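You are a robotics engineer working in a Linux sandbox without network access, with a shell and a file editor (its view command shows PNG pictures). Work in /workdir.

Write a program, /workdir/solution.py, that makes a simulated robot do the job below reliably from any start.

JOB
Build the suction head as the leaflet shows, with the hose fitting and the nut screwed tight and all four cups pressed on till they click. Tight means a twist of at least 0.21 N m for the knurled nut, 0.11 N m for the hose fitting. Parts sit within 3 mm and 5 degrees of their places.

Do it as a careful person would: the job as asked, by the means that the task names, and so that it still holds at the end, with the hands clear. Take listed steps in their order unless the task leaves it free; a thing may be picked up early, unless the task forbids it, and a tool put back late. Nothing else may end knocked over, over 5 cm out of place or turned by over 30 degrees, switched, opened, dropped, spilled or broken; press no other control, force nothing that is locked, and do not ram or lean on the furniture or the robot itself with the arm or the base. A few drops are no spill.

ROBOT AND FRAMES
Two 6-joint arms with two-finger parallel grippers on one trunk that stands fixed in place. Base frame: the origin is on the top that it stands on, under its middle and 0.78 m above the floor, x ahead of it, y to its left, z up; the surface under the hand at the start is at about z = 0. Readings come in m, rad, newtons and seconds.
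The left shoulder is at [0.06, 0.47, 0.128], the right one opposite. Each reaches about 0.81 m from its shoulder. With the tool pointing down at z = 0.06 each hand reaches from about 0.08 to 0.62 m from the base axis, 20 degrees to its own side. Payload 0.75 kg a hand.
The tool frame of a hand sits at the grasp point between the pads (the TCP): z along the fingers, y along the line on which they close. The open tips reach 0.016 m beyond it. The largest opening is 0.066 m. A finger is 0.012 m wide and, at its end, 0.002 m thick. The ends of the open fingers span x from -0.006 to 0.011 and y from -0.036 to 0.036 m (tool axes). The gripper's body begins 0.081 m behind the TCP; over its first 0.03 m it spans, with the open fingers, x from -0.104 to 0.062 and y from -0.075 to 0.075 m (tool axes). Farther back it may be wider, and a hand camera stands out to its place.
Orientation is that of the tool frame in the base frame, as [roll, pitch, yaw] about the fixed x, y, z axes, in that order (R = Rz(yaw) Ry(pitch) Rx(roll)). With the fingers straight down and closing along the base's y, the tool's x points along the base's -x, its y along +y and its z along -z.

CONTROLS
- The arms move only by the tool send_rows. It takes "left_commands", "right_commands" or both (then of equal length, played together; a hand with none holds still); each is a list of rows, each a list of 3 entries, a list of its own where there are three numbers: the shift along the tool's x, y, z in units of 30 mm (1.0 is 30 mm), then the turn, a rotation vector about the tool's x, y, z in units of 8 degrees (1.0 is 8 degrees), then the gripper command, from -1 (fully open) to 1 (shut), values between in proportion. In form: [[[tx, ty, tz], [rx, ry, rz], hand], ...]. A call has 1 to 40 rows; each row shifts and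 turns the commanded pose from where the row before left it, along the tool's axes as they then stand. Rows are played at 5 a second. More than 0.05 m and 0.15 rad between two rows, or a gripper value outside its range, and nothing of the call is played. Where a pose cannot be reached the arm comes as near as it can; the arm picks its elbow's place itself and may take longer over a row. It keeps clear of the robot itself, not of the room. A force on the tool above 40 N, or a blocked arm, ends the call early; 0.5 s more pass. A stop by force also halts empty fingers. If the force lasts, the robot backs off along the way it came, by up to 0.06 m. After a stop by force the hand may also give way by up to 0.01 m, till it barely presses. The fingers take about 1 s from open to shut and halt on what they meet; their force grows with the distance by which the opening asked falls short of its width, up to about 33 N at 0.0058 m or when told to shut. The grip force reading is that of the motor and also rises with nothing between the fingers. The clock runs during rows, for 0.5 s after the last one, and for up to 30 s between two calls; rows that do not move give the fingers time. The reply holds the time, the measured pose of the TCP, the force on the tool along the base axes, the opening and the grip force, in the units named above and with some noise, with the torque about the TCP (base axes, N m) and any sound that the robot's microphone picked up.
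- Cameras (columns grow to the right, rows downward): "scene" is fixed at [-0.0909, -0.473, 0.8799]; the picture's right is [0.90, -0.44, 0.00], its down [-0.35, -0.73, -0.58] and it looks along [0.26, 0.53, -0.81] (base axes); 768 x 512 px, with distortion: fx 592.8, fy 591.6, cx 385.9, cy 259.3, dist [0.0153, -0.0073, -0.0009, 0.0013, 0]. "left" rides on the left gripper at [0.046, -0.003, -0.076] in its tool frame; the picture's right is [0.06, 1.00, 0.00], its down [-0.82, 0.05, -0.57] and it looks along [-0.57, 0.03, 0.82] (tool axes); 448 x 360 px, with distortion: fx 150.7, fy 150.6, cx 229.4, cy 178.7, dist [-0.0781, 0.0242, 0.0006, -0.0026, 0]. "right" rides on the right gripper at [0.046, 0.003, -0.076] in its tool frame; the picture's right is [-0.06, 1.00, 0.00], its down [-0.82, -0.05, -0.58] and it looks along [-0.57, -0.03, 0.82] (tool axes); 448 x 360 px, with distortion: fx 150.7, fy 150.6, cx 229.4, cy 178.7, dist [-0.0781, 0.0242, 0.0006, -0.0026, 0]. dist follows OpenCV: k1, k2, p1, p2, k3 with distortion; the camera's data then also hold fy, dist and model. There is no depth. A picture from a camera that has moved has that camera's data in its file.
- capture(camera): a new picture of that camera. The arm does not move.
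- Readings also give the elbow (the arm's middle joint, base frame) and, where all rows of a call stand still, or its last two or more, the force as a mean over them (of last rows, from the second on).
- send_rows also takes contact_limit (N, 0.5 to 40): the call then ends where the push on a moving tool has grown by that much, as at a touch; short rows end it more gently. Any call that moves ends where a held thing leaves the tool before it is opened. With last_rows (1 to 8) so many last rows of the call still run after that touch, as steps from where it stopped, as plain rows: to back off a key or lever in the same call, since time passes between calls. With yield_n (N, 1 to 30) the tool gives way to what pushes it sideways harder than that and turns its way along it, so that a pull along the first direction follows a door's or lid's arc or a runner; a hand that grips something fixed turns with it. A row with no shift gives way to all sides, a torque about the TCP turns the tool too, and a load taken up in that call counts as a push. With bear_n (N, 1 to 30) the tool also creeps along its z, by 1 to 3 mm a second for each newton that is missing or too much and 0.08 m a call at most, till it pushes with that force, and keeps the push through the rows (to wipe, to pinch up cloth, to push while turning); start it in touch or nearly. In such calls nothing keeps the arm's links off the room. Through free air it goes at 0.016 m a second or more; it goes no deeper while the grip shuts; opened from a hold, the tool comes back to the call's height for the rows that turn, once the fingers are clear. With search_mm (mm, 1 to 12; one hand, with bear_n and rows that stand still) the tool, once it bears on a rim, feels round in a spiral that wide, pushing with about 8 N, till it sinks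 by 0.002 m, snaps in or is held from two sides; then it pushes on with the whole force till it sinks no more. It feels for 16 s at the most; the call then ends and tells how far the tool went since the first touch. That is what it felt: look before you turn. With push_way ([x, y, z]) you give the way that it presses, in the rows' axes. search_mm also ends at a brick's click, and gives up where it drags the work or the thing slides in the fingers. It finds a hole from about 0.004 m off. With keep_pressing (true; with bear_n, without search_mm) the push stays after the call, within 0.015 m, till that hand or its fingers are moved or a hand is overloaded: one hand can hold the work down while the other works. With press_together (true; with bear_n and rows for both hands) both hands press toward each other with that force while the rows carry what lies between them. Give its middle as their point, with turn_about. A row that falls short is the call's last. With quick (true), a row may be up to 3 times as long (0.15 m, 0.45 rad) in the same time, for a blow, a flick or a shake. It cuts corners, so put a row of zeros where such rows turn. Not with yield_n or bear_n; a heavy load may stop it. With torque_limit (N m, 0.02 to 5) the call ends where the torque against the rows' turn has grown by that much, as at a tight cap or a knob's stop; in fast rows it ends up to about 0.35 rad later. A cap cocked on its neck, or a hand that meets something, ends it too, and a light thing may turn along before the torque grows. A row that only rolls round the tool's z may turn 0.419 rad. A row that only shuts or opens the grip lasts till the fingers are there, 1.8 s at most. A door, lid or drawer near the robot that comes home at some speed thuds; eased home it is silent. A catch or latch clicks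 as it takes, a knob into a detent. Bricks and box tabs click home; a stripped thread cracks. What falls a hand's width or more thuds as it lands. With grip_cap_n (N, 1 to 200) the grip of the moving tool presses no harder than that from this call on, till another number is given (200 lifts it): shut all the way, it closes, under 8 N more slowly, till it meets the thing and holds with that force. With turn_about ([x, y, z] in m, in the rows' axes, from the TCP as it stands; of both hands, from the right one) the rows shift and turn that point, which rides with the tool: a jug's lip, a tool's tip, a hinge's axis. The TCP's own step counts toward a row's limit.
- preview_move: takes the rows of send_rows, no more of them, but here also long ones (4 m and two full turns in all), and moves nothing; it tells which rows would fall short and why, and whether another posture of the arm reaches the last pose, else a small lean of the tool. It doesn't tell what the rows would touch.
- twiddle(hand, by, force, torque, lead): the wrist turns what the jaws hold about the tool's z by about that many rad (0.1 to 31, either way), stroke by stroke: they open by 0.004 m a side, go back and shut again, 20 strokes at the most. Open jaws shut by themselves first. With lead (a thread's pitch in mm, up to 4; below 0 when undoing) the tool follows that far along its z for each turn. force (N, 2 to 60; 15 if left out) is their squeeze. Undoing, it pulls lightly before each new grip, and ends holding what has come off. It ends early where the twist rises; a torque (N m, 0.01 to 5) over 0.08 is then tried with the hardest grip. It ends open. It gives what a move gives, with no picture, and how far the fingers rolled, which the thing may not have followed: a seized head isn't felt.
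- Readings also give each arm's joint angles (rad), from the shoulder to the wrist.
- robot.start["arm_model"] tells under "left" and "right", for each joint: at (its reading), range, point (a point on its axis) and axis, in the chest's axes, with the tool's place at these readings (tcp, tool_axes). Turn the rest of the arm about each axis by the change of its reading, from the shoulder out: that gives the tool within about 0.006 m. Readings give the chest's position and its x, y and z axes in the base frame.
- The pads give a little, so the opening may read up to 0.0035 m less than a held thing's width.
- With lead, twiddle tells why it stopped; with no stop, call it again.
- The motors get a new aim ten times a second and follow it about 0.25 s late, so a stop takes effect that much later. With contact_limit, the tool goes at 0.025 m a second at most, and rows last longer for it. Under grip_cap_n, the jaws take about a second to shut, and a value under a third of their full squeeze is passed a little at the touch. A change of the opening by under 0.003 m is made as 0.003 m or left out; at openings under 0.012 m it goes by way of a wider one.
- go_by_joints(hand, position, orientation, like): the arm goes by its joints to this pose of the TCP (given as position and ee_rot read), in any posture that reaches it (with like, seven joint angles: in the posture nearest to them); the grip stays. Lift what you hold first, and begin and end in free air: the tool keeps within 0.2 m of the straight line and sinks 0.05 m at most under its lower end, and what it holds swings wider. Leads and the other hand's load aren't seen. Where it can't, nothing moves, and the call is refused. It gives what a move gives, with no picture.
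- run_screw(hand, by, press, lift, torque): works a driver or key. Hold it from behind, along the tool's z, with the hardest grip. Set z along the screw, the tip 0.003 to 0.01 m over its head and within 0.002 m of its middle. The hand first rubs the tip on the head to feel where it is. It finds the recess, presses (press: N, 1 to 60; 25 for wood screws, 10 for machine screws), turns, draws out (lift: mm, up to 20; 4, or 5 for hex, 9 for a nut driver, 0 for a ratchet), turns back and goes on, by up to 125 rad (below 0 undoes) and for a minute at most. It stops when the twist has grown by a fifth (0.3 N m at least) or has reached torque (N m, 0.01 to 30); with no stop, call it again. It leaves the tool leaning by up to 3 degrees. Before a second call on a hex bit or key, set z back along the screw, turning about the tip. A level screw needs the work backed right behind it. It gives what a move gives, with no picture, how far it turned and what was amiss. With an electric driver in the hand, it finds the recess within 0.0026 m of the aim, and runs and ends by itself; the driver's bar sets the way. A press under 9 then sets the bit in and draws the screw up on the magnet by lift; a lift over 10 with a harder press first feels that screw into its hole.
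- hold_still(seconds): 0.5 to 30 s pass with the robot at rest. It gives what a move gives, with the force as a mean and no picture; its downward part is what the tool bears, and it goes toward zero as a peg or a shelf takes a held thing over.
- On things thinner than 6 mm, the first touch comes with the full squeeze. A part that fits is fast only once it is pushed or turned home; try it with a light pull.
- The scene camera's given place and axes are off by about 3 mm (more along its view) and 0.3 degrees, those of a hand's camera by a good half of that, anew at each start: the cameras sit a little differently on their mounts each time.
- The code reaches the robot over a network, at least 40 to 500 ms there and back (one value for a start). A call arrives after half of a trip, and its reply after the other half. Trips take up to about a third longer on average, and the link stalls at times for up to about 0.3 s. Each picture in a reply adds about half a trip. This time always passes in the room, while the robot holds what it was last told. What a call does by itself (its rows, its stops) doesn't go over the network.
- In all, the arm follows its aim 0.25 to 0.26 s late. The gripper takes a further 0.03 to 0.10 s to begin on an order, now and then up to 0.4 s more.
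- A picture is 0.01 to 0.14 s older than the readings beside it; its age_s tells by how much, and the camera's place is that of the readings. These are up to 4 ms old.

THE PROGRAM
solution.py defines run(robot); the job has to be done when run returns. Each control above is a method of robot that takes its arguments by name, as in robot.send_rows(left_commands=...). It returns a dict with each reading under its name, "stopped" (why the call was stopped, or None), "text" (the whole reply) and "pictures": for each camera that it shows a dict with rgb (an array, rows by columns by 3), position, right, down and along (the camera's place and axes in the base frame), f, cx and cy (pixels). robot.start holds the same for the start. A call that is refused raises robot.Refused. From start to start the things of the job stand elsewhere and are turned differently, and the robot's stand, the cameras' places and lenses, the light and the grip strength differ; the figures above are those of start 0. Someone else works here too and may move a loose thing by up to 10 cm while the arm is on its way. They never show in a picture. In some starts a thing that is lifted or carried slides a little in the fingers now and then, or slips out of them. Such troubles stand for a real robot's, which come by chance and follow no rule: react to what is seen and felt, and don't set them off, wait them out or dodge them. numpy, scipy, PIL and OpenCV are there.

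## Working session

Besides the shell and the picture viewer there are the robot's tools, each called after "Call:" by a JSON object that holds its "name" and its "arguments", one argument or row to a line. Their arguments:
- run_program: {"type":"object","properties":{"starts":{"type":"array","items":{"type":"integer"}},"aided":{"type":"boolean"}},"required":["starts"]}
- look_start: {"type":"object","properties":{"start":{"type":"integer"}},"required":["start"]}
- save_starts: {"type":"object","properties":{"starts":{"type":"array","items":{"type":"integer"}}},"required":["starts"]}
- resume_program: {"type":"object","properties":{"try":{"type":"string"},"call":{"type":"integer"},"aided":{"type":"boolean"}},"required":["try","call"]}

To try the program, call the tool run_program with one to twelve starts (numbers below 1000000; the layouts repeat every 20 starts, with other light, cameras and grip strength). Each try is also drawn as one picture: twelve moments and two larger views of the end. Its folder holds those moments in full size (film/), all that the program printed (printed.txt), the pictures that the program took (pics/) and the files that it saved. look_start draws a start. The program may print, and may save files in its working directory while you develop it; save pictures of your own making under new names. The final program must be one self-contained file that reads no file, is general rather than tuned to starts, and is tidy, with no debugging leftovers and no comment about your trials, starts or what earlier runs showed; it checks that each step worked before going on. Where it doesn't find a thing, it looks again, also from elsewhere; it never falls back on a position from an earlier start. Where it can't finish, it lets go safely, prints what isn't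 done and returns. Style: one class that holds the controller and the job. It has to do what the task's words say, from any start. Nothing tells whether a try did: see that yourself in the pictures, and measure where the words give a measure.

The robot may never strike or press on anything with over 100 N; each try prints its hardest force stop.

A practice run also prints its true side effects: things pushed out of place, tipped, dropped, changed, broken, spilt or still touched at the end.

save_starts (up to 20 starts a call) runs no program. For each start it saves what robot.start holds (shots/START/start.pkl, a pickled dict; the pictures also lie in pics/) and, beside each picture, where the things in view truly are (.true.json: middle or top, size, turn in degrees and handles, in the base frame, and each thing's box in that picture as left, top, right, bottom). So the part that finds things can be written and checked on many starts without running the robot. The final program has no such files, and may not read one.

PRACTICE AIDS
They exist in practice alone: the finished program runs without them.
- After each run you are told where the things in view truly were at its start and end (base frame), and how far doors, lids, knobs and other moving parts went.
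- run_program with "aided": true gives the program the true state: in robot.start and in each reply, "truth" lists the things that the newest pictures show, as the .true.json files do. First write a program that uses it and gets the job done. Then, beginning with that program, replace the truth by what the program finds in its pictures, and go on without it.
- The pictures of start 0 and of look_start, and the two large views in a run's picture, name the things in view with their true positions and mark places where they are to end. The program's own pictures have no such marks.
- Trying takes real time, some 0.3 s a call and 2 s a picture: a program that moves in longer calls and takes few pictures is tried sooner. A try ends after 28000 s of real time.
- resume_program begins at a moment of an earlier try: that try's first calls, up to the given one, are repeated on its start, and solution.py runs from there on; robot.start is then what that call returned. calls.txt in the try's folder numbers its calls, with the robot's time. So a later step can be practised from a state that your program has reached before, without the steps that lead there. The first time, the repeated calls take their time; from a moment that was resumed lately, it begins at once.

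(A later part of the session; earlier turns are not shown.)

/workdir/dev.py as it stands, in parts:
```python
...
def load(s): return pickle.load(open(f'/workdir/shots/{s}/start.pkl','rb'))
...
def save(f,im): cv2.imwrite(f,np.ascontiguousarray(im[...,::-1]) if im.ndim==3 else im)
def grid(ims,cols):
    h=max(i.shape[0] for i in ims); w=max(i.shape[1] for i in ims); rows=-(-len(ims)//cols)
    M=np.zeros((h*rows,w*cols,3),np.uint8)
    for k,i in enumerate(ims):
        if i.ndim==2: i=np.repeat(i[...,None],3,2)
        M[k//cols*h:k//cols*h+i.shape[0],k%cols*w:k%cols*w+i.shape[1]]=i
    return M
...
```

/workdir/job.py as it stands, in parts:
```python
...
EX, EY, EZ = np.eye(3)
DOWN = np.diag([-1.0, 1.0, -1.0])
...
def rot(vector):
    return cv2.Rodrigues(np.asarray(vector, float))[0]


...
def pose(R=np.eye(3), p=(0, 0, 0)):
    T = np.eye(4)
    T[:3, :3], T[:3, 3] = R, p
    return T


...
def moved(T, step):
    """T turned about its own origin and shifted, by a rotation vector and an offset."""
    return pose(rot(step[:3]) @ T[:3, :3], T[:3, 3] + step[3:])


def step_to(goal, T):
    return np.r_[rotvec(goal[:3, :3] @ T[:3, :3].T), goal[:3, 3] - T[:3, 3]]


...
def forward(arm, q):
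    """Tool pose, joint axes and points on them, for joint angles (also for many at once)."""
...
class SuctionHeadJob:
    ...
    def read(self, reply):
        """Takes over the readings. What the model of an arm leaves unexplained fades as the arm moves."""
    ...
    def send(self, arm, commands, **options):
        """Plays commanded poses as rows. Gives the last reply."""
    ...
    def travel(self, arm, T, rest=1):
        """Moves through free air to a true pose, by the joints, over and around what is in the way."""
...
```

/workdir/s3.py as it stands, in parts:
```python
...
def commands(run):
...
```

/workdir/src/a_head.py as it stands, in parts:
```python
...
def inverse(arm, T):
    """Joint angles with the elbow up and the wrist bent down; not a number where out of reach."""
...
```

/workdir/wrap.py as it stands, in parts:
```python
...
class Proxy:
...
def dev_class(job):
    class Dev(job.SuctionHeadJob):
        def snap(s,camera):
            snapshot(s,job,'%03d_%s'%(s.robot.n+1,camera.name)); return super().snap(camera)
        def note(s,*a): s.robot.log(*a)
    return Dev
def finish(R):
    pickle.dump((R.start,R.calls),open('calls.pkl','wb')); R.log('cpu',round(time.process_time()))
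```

```bash
cd /workdir && cat > s4.py <<'E'
import re,numpy as np,sys
np.set_printoptions(precision=1,suppress=True,linewidth=200,formatter={'float':lambda x:'%5.1f'%x})
A=np.array([[float(x) for x in re.findall(r'-?[\d.]+',l)][2:] for l in open(sys.argv[1]) if l.count('[')==3])
for m in range(4):
    B=A[A[:,0]==m]; e=B[:,1:7]*B[:,7:]; s=B[:,7:]; k=np.arange(len(B))%3
    out=[]
    for j in range(6):
        X=np.c_[np.ones(len(B)),s[:,j],s[:,j]*(k==0)]; c=np.linalg.lstsq(X,e[:,j],rcond=None)[0]; out.append(np.r_[c,(e[:,j]-X@c).std()])
    print(m,*np.array(out).T)
E
python3 s4.py runs/010_start0/log.txt; tail -20 runs/010_start0/log.txt
```

```text
0 [ -0.1 -17.9 -10.0  -0.3   2.4   0.2] [  2.4  12.3   8.4   1.2   5.1   1.6] [ -0.5  -0.7   3.5   0.6  -1.1  -0.0] [  1.7   2.8   3.3   2.1   3.0   2.5]
1 [ -0.1 -19.9  -5.8   0.5   0.2  -1.6] [  2.8  13.4   4.3   0.5   0.1   4.0] [ -1.3   0.0   2.2   1.1   0.1  -0.1] [  0.9   2.2   3.8   1.8   3.0   2.8]
2 [  1.2 -18.0  -7.9  -0.5   1.4   0.7] [  2.2  11.9   8.1   1.7   2.2   3.6] [ -1.8  -0.3   0.9   0.3   1.5   0.4] [  1.7   1.5   2.0   1.4   3.1   1.5]
3 [  0.2 -19.1  -6.3   0.2  -2.4  -0.5] [  2.7  13.5   5.5   2.2   2.4   2.0] [ -1.9   0.3   1.8  -1.0  -0.7   0.1] [  1.0   2.3   3.2   1.8   3.4   3.2]
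[74 86s] 2 [ 0.3 30.2 13.5  2.2  4.6  3.1] [-1 -1 -1  1  1 -1]
[77 89s] 3 [ 1.6 -3.1 17.4  2.9  2.   6.1] [-1  1 -1  1 -1 -1]
[79 91s] 3 [ 3.9 -4.7 16.5  5.9  1.3  7.2] [-1  1 -1  1 -1 -1]
[81 93s] 3 [ 3.7 -4.7 15.7  3.7  2.5  5.3] [-1  1 -1  1 -1 -1]
[84 96s] 3 [ 0.2 -2.7 -2.9 -0.1 -0.   2.7] [-1  1  1 -1 -1  1]
[86 98s] 3 [ 0.8 -3.2 -2.5  1.9  0.1  2.9] [-1  1  1 -1 -1  1]
[88 99s] 3 [ 1.4 -0.9 -6.8  4.5 -3.4  4.3] [-1  1  1 -1 -1  1]
[91 102s] 3 [ 0.7 -8.4  4.   2.2  7.5  2.6] [ 1  1  1  1 -1 -1]
[93 104s] 3 [ 3.  -7.8  1.7  3.2  7.7  5.3] [ 1  1  1  1 -1 -1]
[95 106s] 3 [ 4.8 -7.   1.2 -0.6  7.2 -0.9] [ 1  1  1  1 -1 -1]
[98 109s] 3 [ 0.2 33.  10.4  1.3  7.1  0.8] [ 1 -1 -1  1 -1 -1]
[100 111s] 3 [ 1.3 34.3  8.6 -0.2  9.3  0.5] [ 1 -1 -1  1 -1 -1]
[102 113s] 3 [ 3.5 32.4  7.9  0.1  8.2 -3.7] [ 1 -1 -1  1 -1 -1]
[105 116s] 3 [ 2.  -5.  14.8 -1.6  4.8 -2.6] [ 1  1 -1 -1 -1  1]
[107 118s] 3 [ 2.2 -9.4  9.7  0.7  8.2 -2. ] [ 1  1 -1 -1 -1  1]
[109 119s] 3 [ 2.6 -9.4 10.7  2.2  7.1 -2.7] [ 1  1 -1 -1 -1  1]
[112 122s] 3 [ 0.3 30.9  0.3  2.5  3.6  3.3] [-1 -1  1 -1 -1  1]
[114 124s] 3 [ 2.6 33.1  1.9  1.4  5.5  4.1] [-1 -1  1 -1 -1  1]
[116 126s] 3 [ 2.6 32.9  1.9  3.9  5.1  4. ] [-1 -1  1 -1 -1  1]
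[116 126s] cpu 1
```

```bash
cd /workdir && cat > solution.py <<'E'
import sys; sys.path.insert(0,'/workdir')
import job,wrap
from job import *
def run(robot):
    R=wrap.Proxy(robot); J=wrap.dev_class(job)(R); rng=np.random.default_rng(0)
    try:
        a=J.arms[1]; J.travel(a,pose(rot(EZ*1.)@DOWN,[.23,-.05,.1])); q0=a.aim+[0,-.018,-.007,0,0,0]
        s=np.array([1,1,-1,1,1,1]); J.send(a,[forward(a,q0-s*.03)[0]]*2); L=[]
        for k in list(np.arange(45)*.001)+[.045]*8+list(.045-np.arange(45)*.001):
            q=q0+s*k; J.send(a,[forward(a,q)[0]]); L.append(np.r_[q-q0,a.q-q0])
        for i in range(8): J.read(R.hold_still(seconds=.7)); L.append(np.r_[q-q0,a.q-q0])
        np.save('L.npy',L)
    finally: wrap.finish(R)
E
cat > plot.py <<'E'
import numpy as np,cv2
def plot(series,w=500,h=260,title=''):
    im=np.full((h,w,3),255,np.uint8); lo=min(np.min(s) for s in series); hi=max(np.max(s) for s in series)+1e-9
    for k,s in enumerate(series):
        P=np.c_[np.linspace(30,w-5,len(s)),h-10-(np.array(s)-lo)/(hi-lo)*(h-25)].astype(np.int32); c=[(0,0,0),(255,0,0),(0,0,255),(0,160,0),(200,0,200),(0,170,170)][k%6]
        cv2.polylines(im,[P],False,c); [cv2.circle(im,tuple(p),1,c,-1) for p in P]
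    cv2.putText(im,f'{title} {lo:.1f}..{hi:.1f}',(5,12),0,.45,(0,0,0)); return im
E
```

```text
(no output)
```

Call:
{"name": "run_program", "arguments": {
  "starts": [0]
}}

```text
start 0: the program ran to its end; ended at 93 s after 109 calls; force stops 0; side effects: none; picture: runs/011_start0/film.png
truly, at the start (base frame, m): manifold block middle [0.228, -0.022, 0.037], turned -90.0 degrees; fibre gasket middle [0.363, 0.148, 0.016], turned -90.0 degrees; clamp plate middle [0.364, -0.102, 0.018], turned -90.0 degrees; cup stem middle [0.155, 0.266, 0.012], turned -152.0 degrees; cup stem middle [0.29, 0.349, 0.034], turned -143.0 degrees; cup stem middle [0.164, -0.005, 0.034], turned -14.0 degrees; cup stem middle [0.294, -0.024, 0.034], turned -139.0 degrees; bellows cup middle [0.307, 0.083, 0.019], turned 64.0 degrees; bellows cup middle [0.171, -0.293, 0.019], turned 78.0 degrees; bellows cup middle [0.305, -0.191, 0.019], turned -17.0 degrees; bellows cup middle [0.207, -0.175, 0.019], turned 96.0 degrees; knurled nut middle [0.276, 0.286, 0.016], turned -76.0 degrees; hose fitting middle [0.297, -0.293, 0.017], turned -164.0 degrees; suction kit board middle [0.288, 0.023, 0.012], turned -90.0 degrees; letter a middle [0.59, -0.314, 0.072], turned -11.0 degrees; suction head leaflet middle [0.525, 0.225, 0.133], turned -90.0 degrees
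truly, at the end (base frame, m): manifold block middle [0.228, -0.022, 0.037], turned -90.0 degrees; fibre gasket middle [0.363, 0.148, 0.016], turned -90.0 degrees; clamp plate middle [0.364, -0.102, 0.018], turned -90.0 degrees; cup stem middle [0.155, 0.266, 0.012], turned -152.0 degrees; cup stem middle [0.29, 0.349, 0.034], turned -143.0 degrees; cup stem middle [0.164, -0.005, 0.034], turned -14.0 degrees; cup stem middle [0.294, -0.024, 0.034], turned -139.0 degrees; bellows cup middle [0.307, 0.083, 0.019], turned 64.0 degrees; bellows cup middle [0.171, -0.293, 0.019], turned 78.0 degrees; bellows cup middle [0.305, -0.191, 0.019], turned -17.0 degrees; bellows cup middle [0.207, -0.175, 0.019], turned 96.0 degrees; knurled nut middle [0.276, 0.286, 0.016], turned -76.0 degrees; suction kit board middle [0.288, 0.023, 0.012], turned -90.0 degrees; suction head leaflet middle [0.525, 0.225, 0.133], turned -90.0 degrees; letter m middle [0.511, -0.038, 0.03], turned -98.0 degrees; letter r middle [0.591, -0.254, 0.072], turned -101.0 degrees
```

```bash
cd /workdir && python3 -c "
from plot import *; import dev
L=np.load('runs/011_start0/L.npy')*1000
dev.save('v/a.png',dev.grid([plot([L[:,j],L[:,6+j]],title=str(j)) for j in range(6)],3))"
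```

```text
(no output)
```

View /workdir/v/a.png

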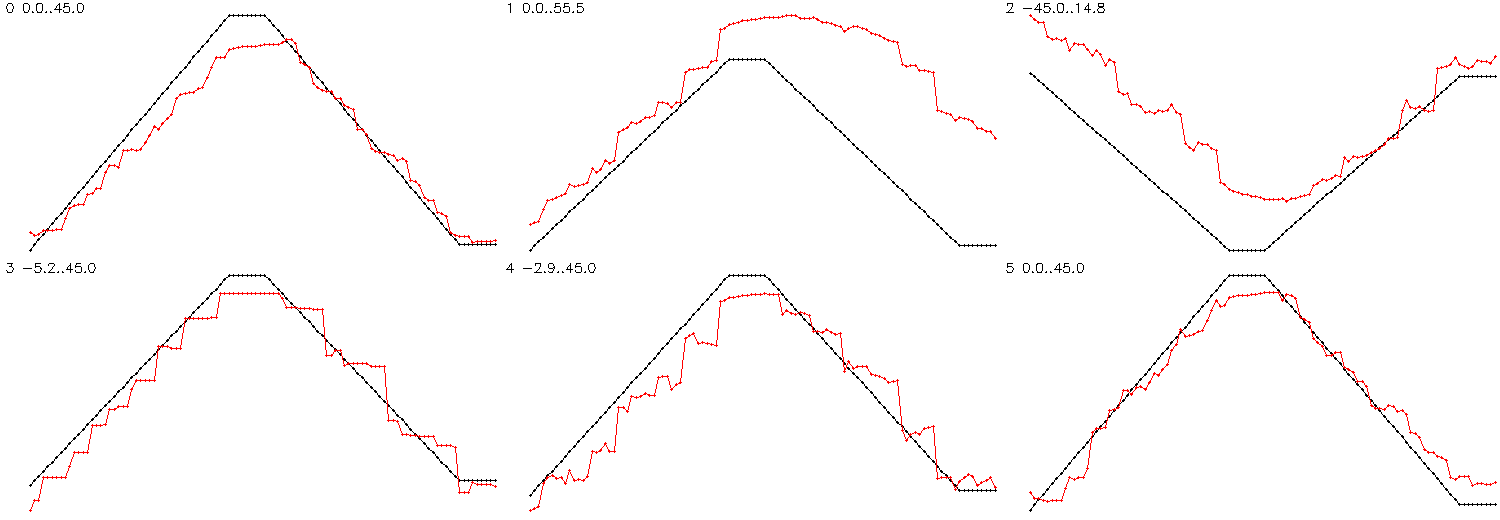

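```bash
cd /workdir && cat > s5.py <<'E'
from s3 import *
from plot import *; import dev
J,out=commands('011_start0'); a=J.arms[1]; out=out[3:]
qc=np.array([o[3][-1] for o in out]); q=np.array([o[4] for o in out]); Tc=forward(a,qc)[0]; Tr=forward(a,q)[0]
ec=Rotation.from_matrix(Tc[:,:3,:3]).as_euler('xyz'); er=Rotation.from_matrix(Tr[:,:3,:3]).as_euler('xyz')
T2=Tc.copy(); T2[:,:3,:3]=Rotation.from_euler('xyz',ec.round(2)).as_matrix(); T2[:,:3,3]=Tc[:,:3,3].round(3); q2=inverse(a,T2)
dev.save('v/a.png',dev.grid([plot([(qc-qc[0])[:,j]*1000,(q-qc[0])[:,j]*1000,(q2-qc[0])[:,j]*1000],title=str(j)) for j in range(6)],3))
E
python3 s5.py
```

```text
(no output)
```

View /workdir/v/a.png

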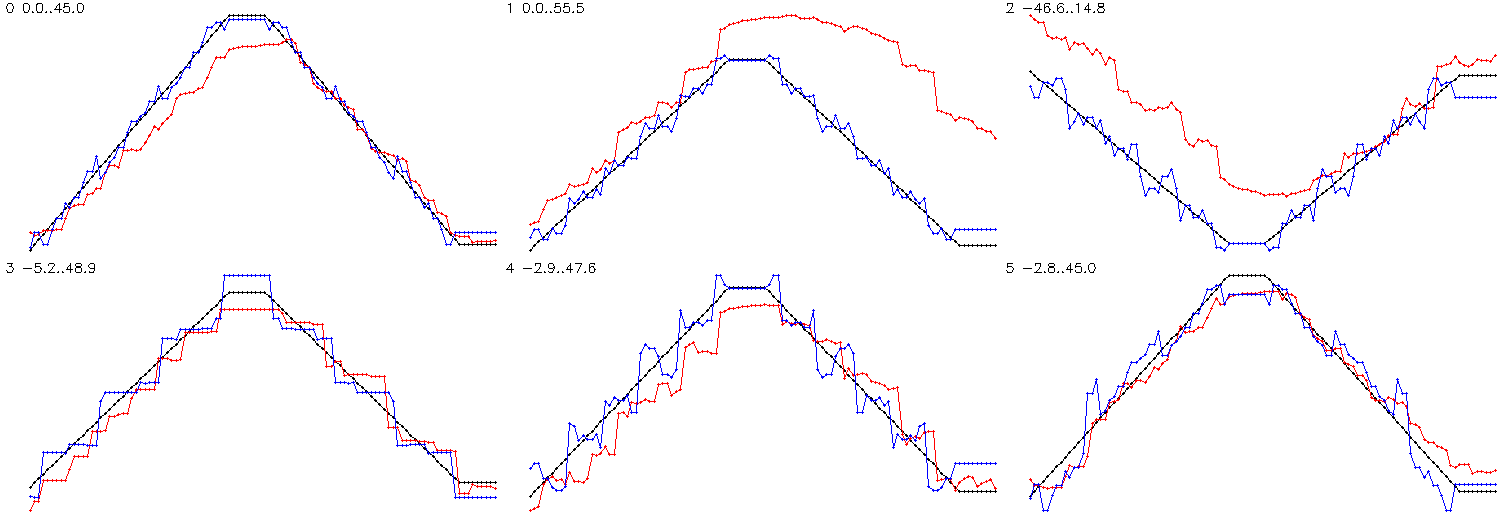

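```bash
cd /workdir && cat > s6.py <<'E'
from s3 import *
np.set_printoptions(formatter={'float':lambda x:'%7.1f'%x})
J,out=commands('011_start0'); a=J.arms[1]; out=out[3:]
qc=np.array([o[3][-1] for o in out]); q=np.array([o[4] for o in out]); Tc=forward(a,qc)[0]; Tr=forward(a,q)[0]
ec=Rotation.from_matrix(Tc[:,:3,:3])
for i in range(1,100):
    d=(q[i]-q[i-1])*1000
    if i<46 or abs(d[3])>1 or abs(d[4])>3: print('%2d'%i,'*' if abs(d[3])>1 or abs(d[4])>3 else ' ',d,ec[i].as_euler('xyz')*1000,Tc[i,:3,2]*1000,ec[i].as_quat()*1000,Tc[i,:3,3]*1000)
E
python3 s6.py
```

```text
 1 * [   -0.6     0.6    -1.2     2.1     0.3    -1.2] [ 3136.2    23.4 -2141.9] [    8.1    22.6  -999.7] [ -479.3   877.6     8.0     9.0] [  230.3   -47.5   110.1]
 2   [    0.1     0.2    -0.7    -0.0     0.5     0.1] [ 3135.4    22.2 -2142.2] [    6.8    22.0  -999.7] [ -479.2   877.7     8.0     8.3] [  229.7   -47.2   109.9]
 3 * [    0.9     2.7    -0.1     4.8     4.7    -0.5] [ 3134.6    21.1 -2142.5] [    5.5    21.5  -999.8] [ -479.0   877.7     8.1     7.6] [  229.2   -46.9   109.7]
 4   [   -0.1     2.2    -3.4    -0.0     1.2    -0.1] [ 3133.8    19.9 -2142.8] [    4.2    20.9  -999.8] [ -478.9   877.8     8.2     6.9] [  228.6   -46.6   109.6]
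 5   [    0.1     0.2    -0.7    -0.0     0.5     0.1] [ 3133.1    18.7 -2143.0] [    3.0    20.4  -999.8] [ -478.8   877.9     8.2     6.2] [  228.0   -46.3   109.4]
 6   [    0.1     0.6     0.1     0.0    -0.7     0.1] [ 3132.3    17.5 -2143.3] [    1.7    19.8  -999.8] [ -478.7   877.9     8.3     5.5] [  227.4   -46.0   109.2]
 7   [    0.1     0.3    -0.5    -0.0     0.2     0.1] [ 3131.5    16.4 -2143.6] [    0.4    19.2  -999.8] [ -478.6   878.0     8.3     4.8] [  226.8   -45.7   109.1]
 8   [    2.2     0.5     0.6    -0.0    -1.1     2.2] [ 3130.7    15.2 -2143.8] [   -0.9    18.6  -999.8] [ -478.5   878.1     8.4     4.1] [  226.3   -45.4   108.9]
 9 * [    1.9     2.2    -3.2     2.4     2.5     2.2] [ 3130.0    14.0 -2144.1] [   -2.2    18.1  -999.8] [ -478.3   878.1     8.5     3.4] [  225.7   -45.1   108.7]
10 * [    0.5    -0.4     1.7     3.1    -1.9    -0.4] [ 3129.2    12.8 -2144.3] [   -3.4    17.5  -999.8] [ -478.2   878.2     8.5     2.7] [  225.1   -44.8   108.6]
11   [    0.3     0.2    -0.3    -0.0     0.1     0.3] [ 3128.4    11.6 -2144.6] [   -4.7    16.9  -999.8] [ -478.1   878.3     8.6     2.0] [  224.5   -44.6   108.4]
12   [    0.0     0.1     0.2     0.0    -0.3    -0.0] [ 3127.7    10.4 -2144.9] [   -6.0    16.3  -999.8] [ -478.0   878.3     8.6     1.3] [  223.9   -44.3   108.2]
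13   [    1.8     0.5    -1.5    -0.0     1.0     1.8] [ 3126.9     9.3 -2145.1] [   -7.3    15.7  -999.8] [ -477.9   878.4     8.7     0.6] [  223.3   -44.0   108.1]
14 * [    0.3     3.3    -1.4     5.8     5.0     6.7] [ 3126.2     8.1 -2145.4] [   -8.6    15.2  -999.8] [ -477.8   878.4     8.7    -0.1] [  222.8   -43.7   107.9]
15   [    0.9    -1.0     1.2     0.0    -0.2     0.9] [ 3125.4     6.9 -2145.6] [   -9.8    14.6  -999.8] [ -477.7   878.5     8.8    -0.8] [  222.2   -43.4   107.7]
16   [   -0.0     0.7    -1.1    -0.0     0.4    -0.0] [ 3124.7     5.7 -2145.9] [  -11.1    14.0  -999.8] [ -477.5   878.6     8.8    -1.5] [  221.6   -43.1   107.6]
17   [    3.1     2.2    -2.7     0.2     1.5     0.1] [ 3123.9     4.5 -2146.1] [  -12.4    13.4  -999.8] [ -477.4   878.6     8.8    -2.2] [  221.0   -42.8   107.4]
18 * [    1.2    -0.6     1.7     3.1    -1.7     3.3] [ 3123.2     3.3 -2146.4] [  -13.7    12.8  -999.8] [ -477.3   878.7     8.9    -3.0] [  220.4   -42.5   107.3]
19   [    0.2     0.7    -0.8     0.0     0.1     0.2] [ 3122.4     2.1 -2146.6] [  -14.9    12.2  -999.8] [ -477.2   878.7     8.9    -3.7] [  219.8   -42.3   107.1]
20 * [   -0.4     6.5    -7.4     0.7     8.9     0.5] [ 3121.7     0.9 -2146.9] [  -16.2    11.6  -999.8] [ -477.1   878.8     9.0    -4.4] [  219.2   -42.0   106.9]
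21   [    3.2     0.7    -0.8     0.1     0.0     3.2] [ 3120.9    -0.3 -2147.1] [  -17.5    11.0  -999.8] [ -477.0   878.9     9.0    -5.1] [  218.7   -41.7   106.8]
22   [    0.1     0.6     0.1     0.0    -0.7     0.1] [ 3120.2    -1.5 -2147.3] [  -18.8    10.4  -999.8] [ -476.9   878.9     9.0    -5.8] [  218.1   -41.4   106.6]
23 * [    0.1     1.1    -2.7     3.5     3.0    -0.8] [ 3119.5    -2.7 -2147.6] [  -20.0     9.8  -999.8] [ -476.8   879.0     9.1    -6.5] [  217.5   -41.1   106.4]
24 * [   -0.1    -0.1    -0.1     2.1    -0.2     1.4] [ 3118.7    -3.9 -2147.8] [  -21.3     9.2  -999.7] [ -476.6   879.0     9.1    -7.2] [  216.9   -40.9   106.3]
25   [    0.1     0.3    -0.5     0.0     0.2     0.1] [ 3118.0    -5.1 -2148.0] [  -22.6     8.6  -999.7] [ -476.5   879.1     9.1    -7.9] [  216.3   -40.6   106.1]
26   [    1.4     1.0    -1.5    -0.0     0.6    -0.6] [ 3117.3    -6.3 -2148.3] [  -23.8     8.0  -999.7] [ -476.4   879.1     9.2    -8.6] [  215.7   -40.3   105.9]
27   [    1.4     0.0     0.3     0.0    -0.4     1.4] [ 3116.6    -7.6 -2148.5] [  -25.1     7.3  -999.7] [ -476.3   879.2     9.2    -9.3] [  215.1   -40.0   105.8]
28   [    1.7     0.5    -0.5     0.0    -0.1     1.7] [ 3115.8    -8.8 -2148.7] [  -26.4     6.7  -999.6] [ -476.2   879.2     9.2   -10.0] [  214.5   -39.7   105.6]
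29 * [   -0.6     3.2     0.8     7.1     3.8    -0.4] [ 3115.1   -10.0 -2149.0] [  -27.6     6.1  -999.6] [ -476.1   879.3     9.3   -10.7] [  213.9   -39.5   105.5]
30   [    1.2    -0.1    -0.2     0.0     0.3     1.2] [ 3114.4   -11.2 -2149.2] [  -28.9     5.5  -999.6] [ -476.0   879.3     9.3   -11.4] [  213.3   -39.2   105.3]
31   [    0.9    -0.2     0.2     0.0    -0.1     0.9] [ 3113.7   -12.4 -2149.4] [  -30.2     4.9  -999.5] [ -475.9   879.4     9.3   -12.1] [  212.7   -38.9   105.1]
32   [    0.7    -0.9     1.5    -0.4    -2.5     2.8] [ 3113.0   -13.6 -2149.6] [  -31.4     4.3  -999.5] [ -475.8   879.4     9.3   -12.8] [  212.1   -38.6   105.0]
33   [    3.1     1.0    -2.0     0.0     0.9     1.1] [ 3112.3   -14.9 -2149.8] [  -32.7     3.6  -999.5] [ -475.6   879.5     9.4   -13.5] [  211.5   -38.4   104.8]
34   [    0.7     0.1    -0.6     0.1     0.4     2.7] [ 3111.5   -16.1 -2150.1] [  -33.9     3.0  -999.4] [ -475.5   879.5     9.4   -14.2] [  211.0   -38.1   104.6]
35 * [    0.2     7.1    -7.2     6.3     9.0    -1.2] [ 3110.8   -17.3 -2150.3] [  -35.2     2.4  -999.4] [ -475.4   879.6     9.4   -14.9] [  210.4   -37.8   104.5]
36   [    0.2     0.5    -1.2    -0.0     0.7     0.2] [ 3110.1   -18.5 -2150.5] [  -36.5     1.7  -999.3] [ -475.3   879.6     9.4   -15.6] [  209.8   -37.6   104.3]
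37   [    0.1     0.2    -0.7    -0.0     0.5     0.1] [ 3109.4   -19.8 -2150.7] [  -37.7     1.1  -999.3] [ -475.2   879.7     9.4   -16.3] [  209.2   -37.3   104.2]
38   [    0.8     0.1     1.9     0.0    -2.0     0.7] [ 3108.7   -21.0 -2150.9] [  -39.0     0.5  -999.2] [ -475.1   879.7     9.5   -17.0] [  208.6   -37.0   104.0]
39   [    0.1     0.3    -0.5     0.0     0.2     0.1] [ 3108.0   -22.2 -2151.1] [  -40.2    -0.2  -999.2] [ -475.0   879.8     9.5   -17.7] [  208.0   -36.8   103.8]
40   [    2.1    -0.1     0.2     0.1    -0.1     2.0] [ 3107.3   -23.5 -2151.3] [  -41.5    -0.8  -999.1] [ -474.9   879.8     9.5   -18.5] [  207.4   -36.5   103.7]
41   [    1.9     1.4    -1.1     0.1    -0.3     1.9] [ 3106.7   -24.7 -2151.5] [  -42.7    -1.5  -999.1] [ -474.8   879.9     9.5   -19.2] [  206.8   -36.2   103.5]
42   [    1.9     0.4    -0.3     0.1    -0.2     1.9] [ 3106.0   -25.9 -2151.7] [  -44.0    -2.1  -999.0] [ -474.7   879.9     9.5   -19.9] [  206.2   -36.0   103.4]
43 * [   -0.1     7.2    -8.1     5.1     9.0    -1.1] [ 3105.3   -27.2 -2151.9] [  -45.2    -2.8  -999.0] [ -474.6   879.9     9.5   -20.6] [  205.6   -35.7   103.2]
44   [    0.1     0.3    -0.5     0.0     0.2     0.1] [ 3104.6   -28.4 -2152.1] [  -46.5    -3.4  -998.9] [ -474.4   880.0     9.5   -21.3] [  205.0   -35.4   103.0]
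45   [    1.6     0.9    -1.4     0.1     0.5     1.6] [ 3103.9   -29.6 -2152.3] [  -47.7    -4.1  -998.9] [ -474.3   880.0     9.5   -22.0] [  204.4   -35.2   102.9]
57 * [    0.3     0.1     0.1    -1.0    -4.0    -1.5] [ 3106.7   -24.7 -2151.5] [  -42.7    -1.5  -999.1] [ -474.8   879.9     9.5   -19.2] [  206.8   -36.2   103.5]
58 * [    0.6     0.4    -0.7    -2.0     0.7     1.1] [ 3107.3   -23.5 -2151.3] [  -41.5    -0.8  -999.1] [ -474.9   879.8     9.5   -18.5] [  207.4   -36.5   103.7]
64 * [   -3.1     0.1     2.3    -0.3    -3.2    -3.1] [ 3111.5   -16.1 -2150.1] [  -33.9     3.0  -999.4] [ -475.5   879.5     9.4   -14.2] [  211.0   -38.1   104.6]
67 * [   -0.1    -0.1    -0.3    -9.7     0.6    -1.7] [ 3113.7   -12.4 -2149.4] [  -30.2     4.9  -999.5] [ -475.9   879.4     9.3   -12.1] [  212.7   -38.9   105.1]
69 * [   -1.2    -0.5     0.7     1.0    -0.5     0.5] [ 3115.1   -10.0 -2149.0] [  -27.6     6.1  -999.6] [ -476.1   879.3     9.3   -10.7] [  213.9   -39.5   105.5]
71 * [   -1.4    -1.3     4.6    -3.2    -7.8    -2.8] [ 3116.6    -7.6 -2148.5] [  -25.1     7.3  -999.7] [ -476.3   879.2     9.2    -9.3] [  215.1   -40.0   105.8]
81 * [   -0.2    -0.4     1.5   -11.6    -0.8     0.8] [ 3123.9     4.5 -2146.1] [  -12.4    13.4  -999.8] [ -477.4   878.6     8.8    -2.2] [  221.0   -42.8   107.4]
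84 * [    0.5    -5.3     6.9    -2.9   -10.2     0.2] [ 3126.2     8.1 -2145.4] [   -8.6    15.2  -999.8] [ -477.8   878.4     8.7    -0.1] [  222.8   -43.7   107.9]
92 * [   -2.1    -8.9    10.7    -1.8   -10.5    -0.7] [ 3132.3    17.5 -2143.3] [    1.7    19.8  -999.8] [ -478.7   877.9     8.3     5.5] [  227.4   -46.0   109.2]
97 * [   -0.1     0.8    -1.6    -9.6     1.6     0.6] [ 3136.2    23.4 -2141.9] [    8.1    22.6  -999.7] [ -479.3   877.6     8.0     9.0] [  230.3   -47.5   110.1]
```

```bash
cd /workdir && cat > s6.py <<'E'
from s3 import *
np.set_printoptions(formatter={'float':lambda x:'%6.1f'%x})
J,out=commands('011_start0'); a=J.arms[1]; out=out[3:]
qc=np.array([o[3][-1] for o in out]); q=np.array([o[4] for o in out]); qj=np.array([o[5] for o in out]); Tc=forward(a,qc)[0]
for i in list(range(1,45))+list(range(64,86)):
    r=out[i][6]; print('%2d'%i,(qj[i]-qc[0])*1000,np.array(r['right_ee_rot'])*1000,np.array(r['right_position'])*1000,Tc[i,:3,3]*1000)
E
python3 s6.py
```

```text
 1 [   4.1    6.6   15.4   -3.0   -3.6    2.1] [-3140.0    8.0 -2140.0] [ 229.0  -50.7  103.3] [ 230.3  -47.5  110.1]
 2 [   4.1    6.6   15.4   -3.0   -3.6    2.1] [-3140.0    8.0 -2140.0] [ 229.0  -50.6  103.4] [ 229.7  -47.2  109.9]
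 3 [   4.1    9.6   13.4    2.0    2.4    1.1] [3140.0    0.0 -2140.0] [ 227.4  -51.0  102.2] [ 229.2  -46.9  109.7]
 4 [   4.1   11.6    9.4    2.0    3.4    1.1] [3140.0    0.0 -2140.0] [ 227.7  -50.4  102.2] [ 228.6  -46.6  109.6]
 5 [   4.1   11.6    9.4    2.0    3.4    1.1] [3140.0    0.0 -2140.0] [ 227.7  -50.3  102.3] [ 228.0  -46.3  109.4]
 6 [   4.1   13.6    9.4    2.0    3.4    1.1] [3140.0    0.0 -2140.0] [ 227.7  -50.2  102.0] [ 227.4  -46.0  109.2]
 7 [   4.1   13.6    8.4    3.0    3.4    1.1] [3140.0    0.0 -2140.0] [ 227.7  -50.1  102.0] [ 226.8  -45.7  109.1]
 8 [   6.1   13.6    8.4    3.0    3.4    2.1] [3140.0    0.0 -2140.0] [ 226.8  -49.7  101.6] [ 226.3  -45.4  108.9]
 9 [   8.1   15.6    8.4    3.0    3.4    6.1] [3138.0   -2.0 -2141.0] [ 225.7  -48.9  101.5] [ 225.7  -45.1  108.7]
10 [   8.1   15.6    8.4    9.0    3.4    6.1] [3135.0   -2.0 -2141.0] [ 224.9  -48.7  101.2] [ 225.1  -44.8  108.6]
11 [   8.1   15.6    8.4    9.0    3.4    6.1] [3135.0   -2.0 -2141.0] [ 224.8  -48.6  101.2] [ 224.5  -44.6  108.4]
12 [   8.1   15.6    8.4    9.0    3.4    6.1] [3135.0   -2.0 -2141.0] [ 224.8  -48.6  101.1] [ 223.9  -44.3  108.2]
13 [  11.1   15.6    6.4    9.0    3.4    8.1] [3135.0   -2.0 -2141.0] [ 224.1  -48.1  101.3] [ 223.3  -44.0  108.1]
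14 [  11.1   18.6    6.4   14.0    9.4   13.1] [3131.0  -10.0 -2149.0] [ 222.7  -48.3  100.2] [ 222.8  -43.7  107.9]
15 [  13.1   18.6    4.4   12.0    9.4   15.1] [3131.0  -10.0 -2149.0] [ 222.2  -48.4  100.3] [ 222.2  -43.4  107.7]
16 [  13.1   18.6    4.4   12.0    9.4   15.1] [3131.0  -10.0 -2149.0] [ 222.3  -48.2  100.3] [ 221.6  -43.1  107.6]
17 [  17.1   20.6    4.4   12.0    9.4   18.1] [3131.0  -11.0 -2146.0] [ 221.1  -47.3  100.1] [ 221.0  -42.8  107.4]
18 [  17.1   20.6    4.4   17.0    9.4   18.1] [3128.0  -11.0 -2149.0] [ 220.0  -47.0   99.9] [ 220.4  -42.5  107.3]
19 [  17.1   20.6    4.4   17.0    9.4   18.1] [3128.0  -11.0 -2149.0] [ 220.0  -46.8   99.8] [ 219.8  -42.3  107.1]
20 [  17.1   27.6   -4.6   17.0   17.4   20.1] [3129.0  -19.0 -2150.0] [ 220.1  -46.7   99.0] [ 219.2  -42.0  106.9]
21 [  18.1   28.6   -4.6   17.0   19.4   22.1] [3129.0  -19.0 -2150.0] [ 218.8  -46.0   98.9] [ 218.7  -41.7  106.8]
22 [  20.1   28.6   -5.6   17.0   19.4   22.1] [3129.0  -19.0 -2150.0] [ 218.8  -45.9   98.6] [ 218.1  -41.4  106.6]
23 [  20.1   28.6   -5.6   21.0   19.4   22.1] [3126.0  -21.0 -2150.0] [ 218.2  -45.5   98.9] [ 217.5  -41.1  106.4]
24 [  20.1   28.6   -5.6   23.0   19.4   22.1] [3124.0  -21.0 -2152.0] [ 217.9  -45.3   99.0] [ 216.9  -40.9  106.3]
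25 [  20.1   28.6   -7.6   23.0   19.4   22.1] [3124.0  -21.0 -2152.0] [ 217.9  -45.2   99.0] [ 216.3  -40.6  106.1]
26 [  20.1   30.6   -7.6   23.0   19.4   22.1] [3124.0  -21.0 -2150.0] [ 217.4  -44.7   99.0] [ 215.7  -40.3  105.9]
27 [  22.1   30.6   -7.6   23.0   19.4   23.1] [3124.0  -21.0 -2150.0] [ 216.8  -44.5   98.9] [ 215.1  -40.0  105.8]
28 [  24.1   30.6   -7.6   23.0   19.4   25.1] [3124.0  -21.0 -2150.0] [ 216.1  -44.1   98.8] [ 214.5  -39.7  105.6]
29 [  24.1   34.6   -7.6   30.0   23.4   25.1] [3119.0  -30.0 -2152.0] [ 214.7  -44.7   97.2] [ 213.9  -39.5  105.5]
30 [  25.1   34.6   -9.6   30.0   23.4   27.1] [3119.0  -30.0 -2152.0] [ 214.2  -44.5   97.3] [ 213.3  -39.2  105.3]
31 [  25.1   34.6   -9.6   30.0   23.4   29.1] [3119.0  -30.0 -2152.0] [ 213.8  -44.4   97.3] [ 212.7  -38.9  105.1]
32 [  27.1   34.6   -9.6   30.0   23.4   29.1] [3119.0  -28.0 -2154.0] [ 213.6  -44.2   97.3] [ 212.1  -38.6  105.0]
33 [  30.1   34.6   -9.6   30.0   23.4   32.1] [3119.0  -28.0 -2152.0] [ 212.4  -43.4   97.4] [ 211.5  -38.4  104.8]
34 [  30.1   35.6  -11.6   30.0   24.4   34.1] [3119.0  -28.0 -2154.0] [ 212.1  -43.2   97.5] [ 211.0  -38.1  104.6]
35 [  30.1   41.6  -16.6   35.0   31.4   34.1] [3115.0  -38.0 -2154.0] [ 210.9  -42.7   96.4] [ 210.4  -37.8  104.5]
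36 [  30.1   41.6  -18.6   35.0   33.4   34.1] [3115.0  -38.0 -2154.0] [ 210.9  -42.5   96.5] [ 209.8  -37.6  104.3]
37 [  30.1   42.6  -18.6   35.0   33.4   34.1] [3115.0  -38.0 -2154.0] [ 210.9  -42.4   96.6] [ 209.2  -37.3  104.2]
38 [  32.1   42.6  -18.6   35.0   33.4   34.1] [3115.0  -38.0 -2154.0] [ 210.5  -42.4   96.0] [ 208.6  -37.0  104.0]
39 [  32.1   42.6  -19.6   35.0   33.4   34.1] [3115.0  -38.0 -2154.0] [ 210.5  -42.3   96.0] [ 208.0  -36.8  103.8]
40 [  34.1   44.6  -19.6   35.0   33.4   36.1] [3115.0  -38.0 -2154.0] [ 209.6  -42.0   96.0] [ 207.4  -36.5  103.7]
41 [  36.1   44.6  -19.6   35.0   33.4   37.1] [3115.0  -38.0 -2154.0] [ 208.9  -41.4   95.7] [ 206.8  -36.2  103.5]
42 [  37.1   46.6  -19.6   35.0   33.4   39.1] [3115.0  -38.0 -2154.0] [ 208.1  -41.0   95.6] [ 206.2  -36.0  103.4]
43 [  37.1   53.6  -28.6   40.0   40.4   39.1] [3112.0  -47.0 -2154.0] [ 207.3  -40.4   94.7] [ 205.6  -35.7  103.2]
44 [  37.1   53.6  -28.6   40.0   40.4   39.1] [3112.0  -47.0 -2154.0] [ 207.3  -40.3   94.7] [ 205.0  -35.4  103.0]
64 [  32.1   53.6  -26.6   38.0   33.4   32.1] [3114.0  -42.0 -2152.0] [ 210.5  -40.1   93.6] [ 211.0  -38.1  104.6]
65 [  30.1   53.6  -26.6   38.0   33.4   30.1] [3114.0  -42.0 -2152.0] [ 210.8  -40.3   93.6] [ 211.5  -38.4  104.8]
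66 [  30.1   53.6  -26.6   38.0   33.4   30.1] [3114.0  -42.0 -2152.0] [ 211.0  -40.6   93.7] [ 212.1  -38.6  105.0]
67 [  30.1   53.6  -26.6   28.0   33.4   30.1] [3123.0  -40.0 -2148.0] [ 212.8  -41.3   93.8] [ 212.7  -38.9  105.1]
68 [  30.1   53.6  -25.6   28.0   33.4   30.1] [3123.0  -40.0 -2148.0] [ 212.8  -41.4   93.7] [ 213.3  -39.2  105.3]
69 [  30.1   53.6  -25.6   28.0   33.4   30.1] [3122.0  -40.0 -2150.0] [ 213.1  -41.6   93.7] [ 213.9  -39.5  105.5]
70 [  30.1   53.6  -25.6   28.0   33.4   30.1] [3122.0  -40.0 -2150.0] [ 213.1  -41.6   93.8] [ 214.5  -39.7  105.6]
71 [  27.1   53.6  -23.6   26.0   26.4   27.1] [3124.0  -35.0 -2148.0] [ 214.4  -41.8   93.0] [ 215.1  -40.0  105.8]
72 [  27.1   51.6  -21.6   26.0   26.4   27.1] [3124.0  -37.0 -2148.0] [ 214.4  -42.0   92.9] [ 215.7  -40.3  105.9]
73 [  27.1   51.6  -19.6   26.0   26.4   27.1] [3124.0  -37.0 -2148.0] [ 214.6  -42.1   92.4] [ 216.3  -40.6  106.1]
74 [  24.1   51.6  -19.6   26.0   26.4   23.1] [3124.0  -37.0 -2150.0] [ 216.2  -42.7   92.5] [ 216.9  -40.9  106.3]
75 [  24.1   51.6  -19.6   26.0   26.4   23.1] [3124.0  -37.0 -2150.0] [ 216.2  -42.8   92.6] [ 217.5  -41.1  106.4]
76 [  22.1   51.6  -19.6   26.0   26.4   22.1] [3124.0  -37.0 -2150.0] [ 216.6  -43.0   92.6] [ 218.1  -41.4  106.6]
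77 [  20.1   51.6  -19.6   24.0   24.4   20.1] [3124.0  -35.0 -2149.0] [ 217.9  -43.3   92.8] [ 218.7  -41.7  106.8]
78 [  18.1   49.6  -18.6   24.0   24.4   18.1] [3124.0  -35.0 -2149.0] [ 218.1  -43.5   92.8] [ 219.2  -42.0  106.9]
79 [  18.1   49.6  -18.6   24.0   24.4   18.1] [3124.0  -35.0 -2149.0] [ 218.1  -43.6   92.8] [ 219.8  -42.3  107.1]
80 [  18.1   49.6  -18.6   24.0   24.4   18.1] [3124.0  -35.0 -2149.0] [ 218.1  -43.8   92.8] [ 220.4  -42.5  107.3]
81 [  18.1   49.6  -16.6   14.0   23.4   20.1] [3135.0  -33.0 -2147.0] [ 220.2  -44.9   92.5] [ 221.0  -42.8  107.4]
82 [  18.1   49.6  -16.6   14.0   23.4   20.1] [3135.0  -33.0 -2147.0] [ 220.3  -45.0   92.6] [ 221.6  -43.1  107.6]
83 [  18.1   48.6  -16.6   14.0   23.4   20.1] [3135.0  -33.0 -2147.0] [ 220.7  -45.2   92.7] [ 222.2  -43.4  107.7]
84 [  18.1   44.6  -11.6   10.0   16.4   20.1] [3136.0  -24.0 -2146.0] [ 221.1  -45.1   93.1] [ 222.8  -43.7  107.9]
85 [  17.1   44.6   -9.6   10.0   12.4   18.1] [3136.0  -24.0 -2146.0] [ 221.3  -45.5   92.6] [ 223.3  -44.0  108.1]
```

```bash
cd /workdir && cat > solution.py <<'E'
import sys; sys.path.insert(0,'/workdir')
import job,wrap
from job import *
def run(robot):
    R=wrap.Proxy(robot); J=wrap.dev_class(job)(R); rng=np.random.default_rng(0)
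    try:
        a=J.arms[1]; T0=pose(DOWN,[.42,-.47,.16]); J.travel(a,T0); L=[]
        for ax,st in ((2,.001),(0,.001),(1,.001),(4,.0002),(3,.0002)):
            d=np.eye(6)[ax]*st; J.send(a,[moved(T0,-d*40)]*2)
            for k in list(range(30))+list(range(30,0,-1)):
                J.send(a,[moved(T0,d*k)]); L.append(np.r_[k*st,step_to(a.base,T0),a.q])
        np.save('L.npy',L)
    finally: wrap.finish(R)
E
```

```text
(no output)
```

Call:
{"name": "run_program", "arguments": {
  "starts": [0]
}}

```text
start 0: the program ran to its end; ended at 246 s after 307 calls; force stops 0; side effects: none; picture: runs/012_start0/film.png
truly, at the start (base frame, m): manifold block middle [0.228, -0.022, 0.037], turned -90.0 degrees; fibre gasket middle [0.363, 0.148, 0.016], turned -90.0 degrees; clamp plate middle [0.364, -0.102, 0.018], turned -90.0 degrees; cup stem middle [0.155, 0.266, 0.012], turned -152.0 degrees; cup stem middle [0.29, 0.349, 0.034], turned -143.0 degrees; cup stem middle [0.164, -0.005, 0.034], turned -14.0 degrees; cup stem middle [0.294, -0.024, 0.034], turned -139.0 degrees; bellows cup middle [0.307, 0.083, 0.019], turned 64.0 degrees; bellows cup middle [0.171, -0.293, 0.019], turned 78.0 degrees; bellows cup middle [0.305, -0.191, 0.019], turned -17.0 degrees; bellows cup middle [0.207, -0.175, 0.019], turned 96.0 degrees; knurled nut middle [0.276, 0.286, 0.016], turned -76.0 degrees; hose fitting middle [0.297, -0.293, 0.017], turned -164.0 degrees; suction kit board middle [0.288, 0.023, 0.012], turned -90.0 degrees; letter a middle [0.59, -0.314, 0.072], turned -11.0 degrees; suction head leaflet middle [0.525, 0.225, 0.133], turned -90.0 degrees
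truly, at the end (base frame, m): manifold block middle [0.228, -0.022, 0.037], turned -90.0 degrees; fibre gasket middle [0.363, 0.148, 0.016], turned -90.0 degrees; clamp plate middle [0.364, -0.102, 0.018], turned -90.0 degrees; cup stem middle [0.155, 0.266, 0.012], turned -152.0 degrees; cup stem middle [0.29, 0.349, 0.034], turned -143.0 degrees; cup stem middle [0.164, -0.005, 0.034], turned -14.0 degrees; cup stem middle [0.294, -0.024, 0.034], turned -139.0 degrees; bellows cup middle [0.307, 0.083, 0.019], turned 64.0 degrees; bellows cup middle [0.171, -0.293, 0.019], turned 78.0 degrees; bellows cup middle [0.305, -0.191, 0.019], turned -17.0 degrees; bellows cup middle [0.207, -0.175, 0.019], turned 96.0 degrees; knurled nut middle [0.276, 0.286, 0.016], turned -76.0 degrees; hose fitting middle [0.297, -0.293, 0.017], turned -164.0 degrees; letter w middle [0.609, -0.384, 0.072], turned -101.0 degrees; suction kit board middle [0.288, 0.023, 0.012], turned -90.0 degrees; letter a middle [0.59, -0.314, 0.072], turned -11.0 degrees
```

```bash
cd /workdir && python3 -c "
from plot import *; import dev
L=np.load('runs/012_start0/L.npy').reshape(5,60,-1)*1000
dev.save('v/a.png',dev.grid([plot([l[:,0],l[:,1+ax]]+([l[:,6]-l[0,6]] if ax==3 else []),title=str(ax)) for l,ax in zip(L,(2,0,1,4,3))],3))"
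```

```text
(no output)
```

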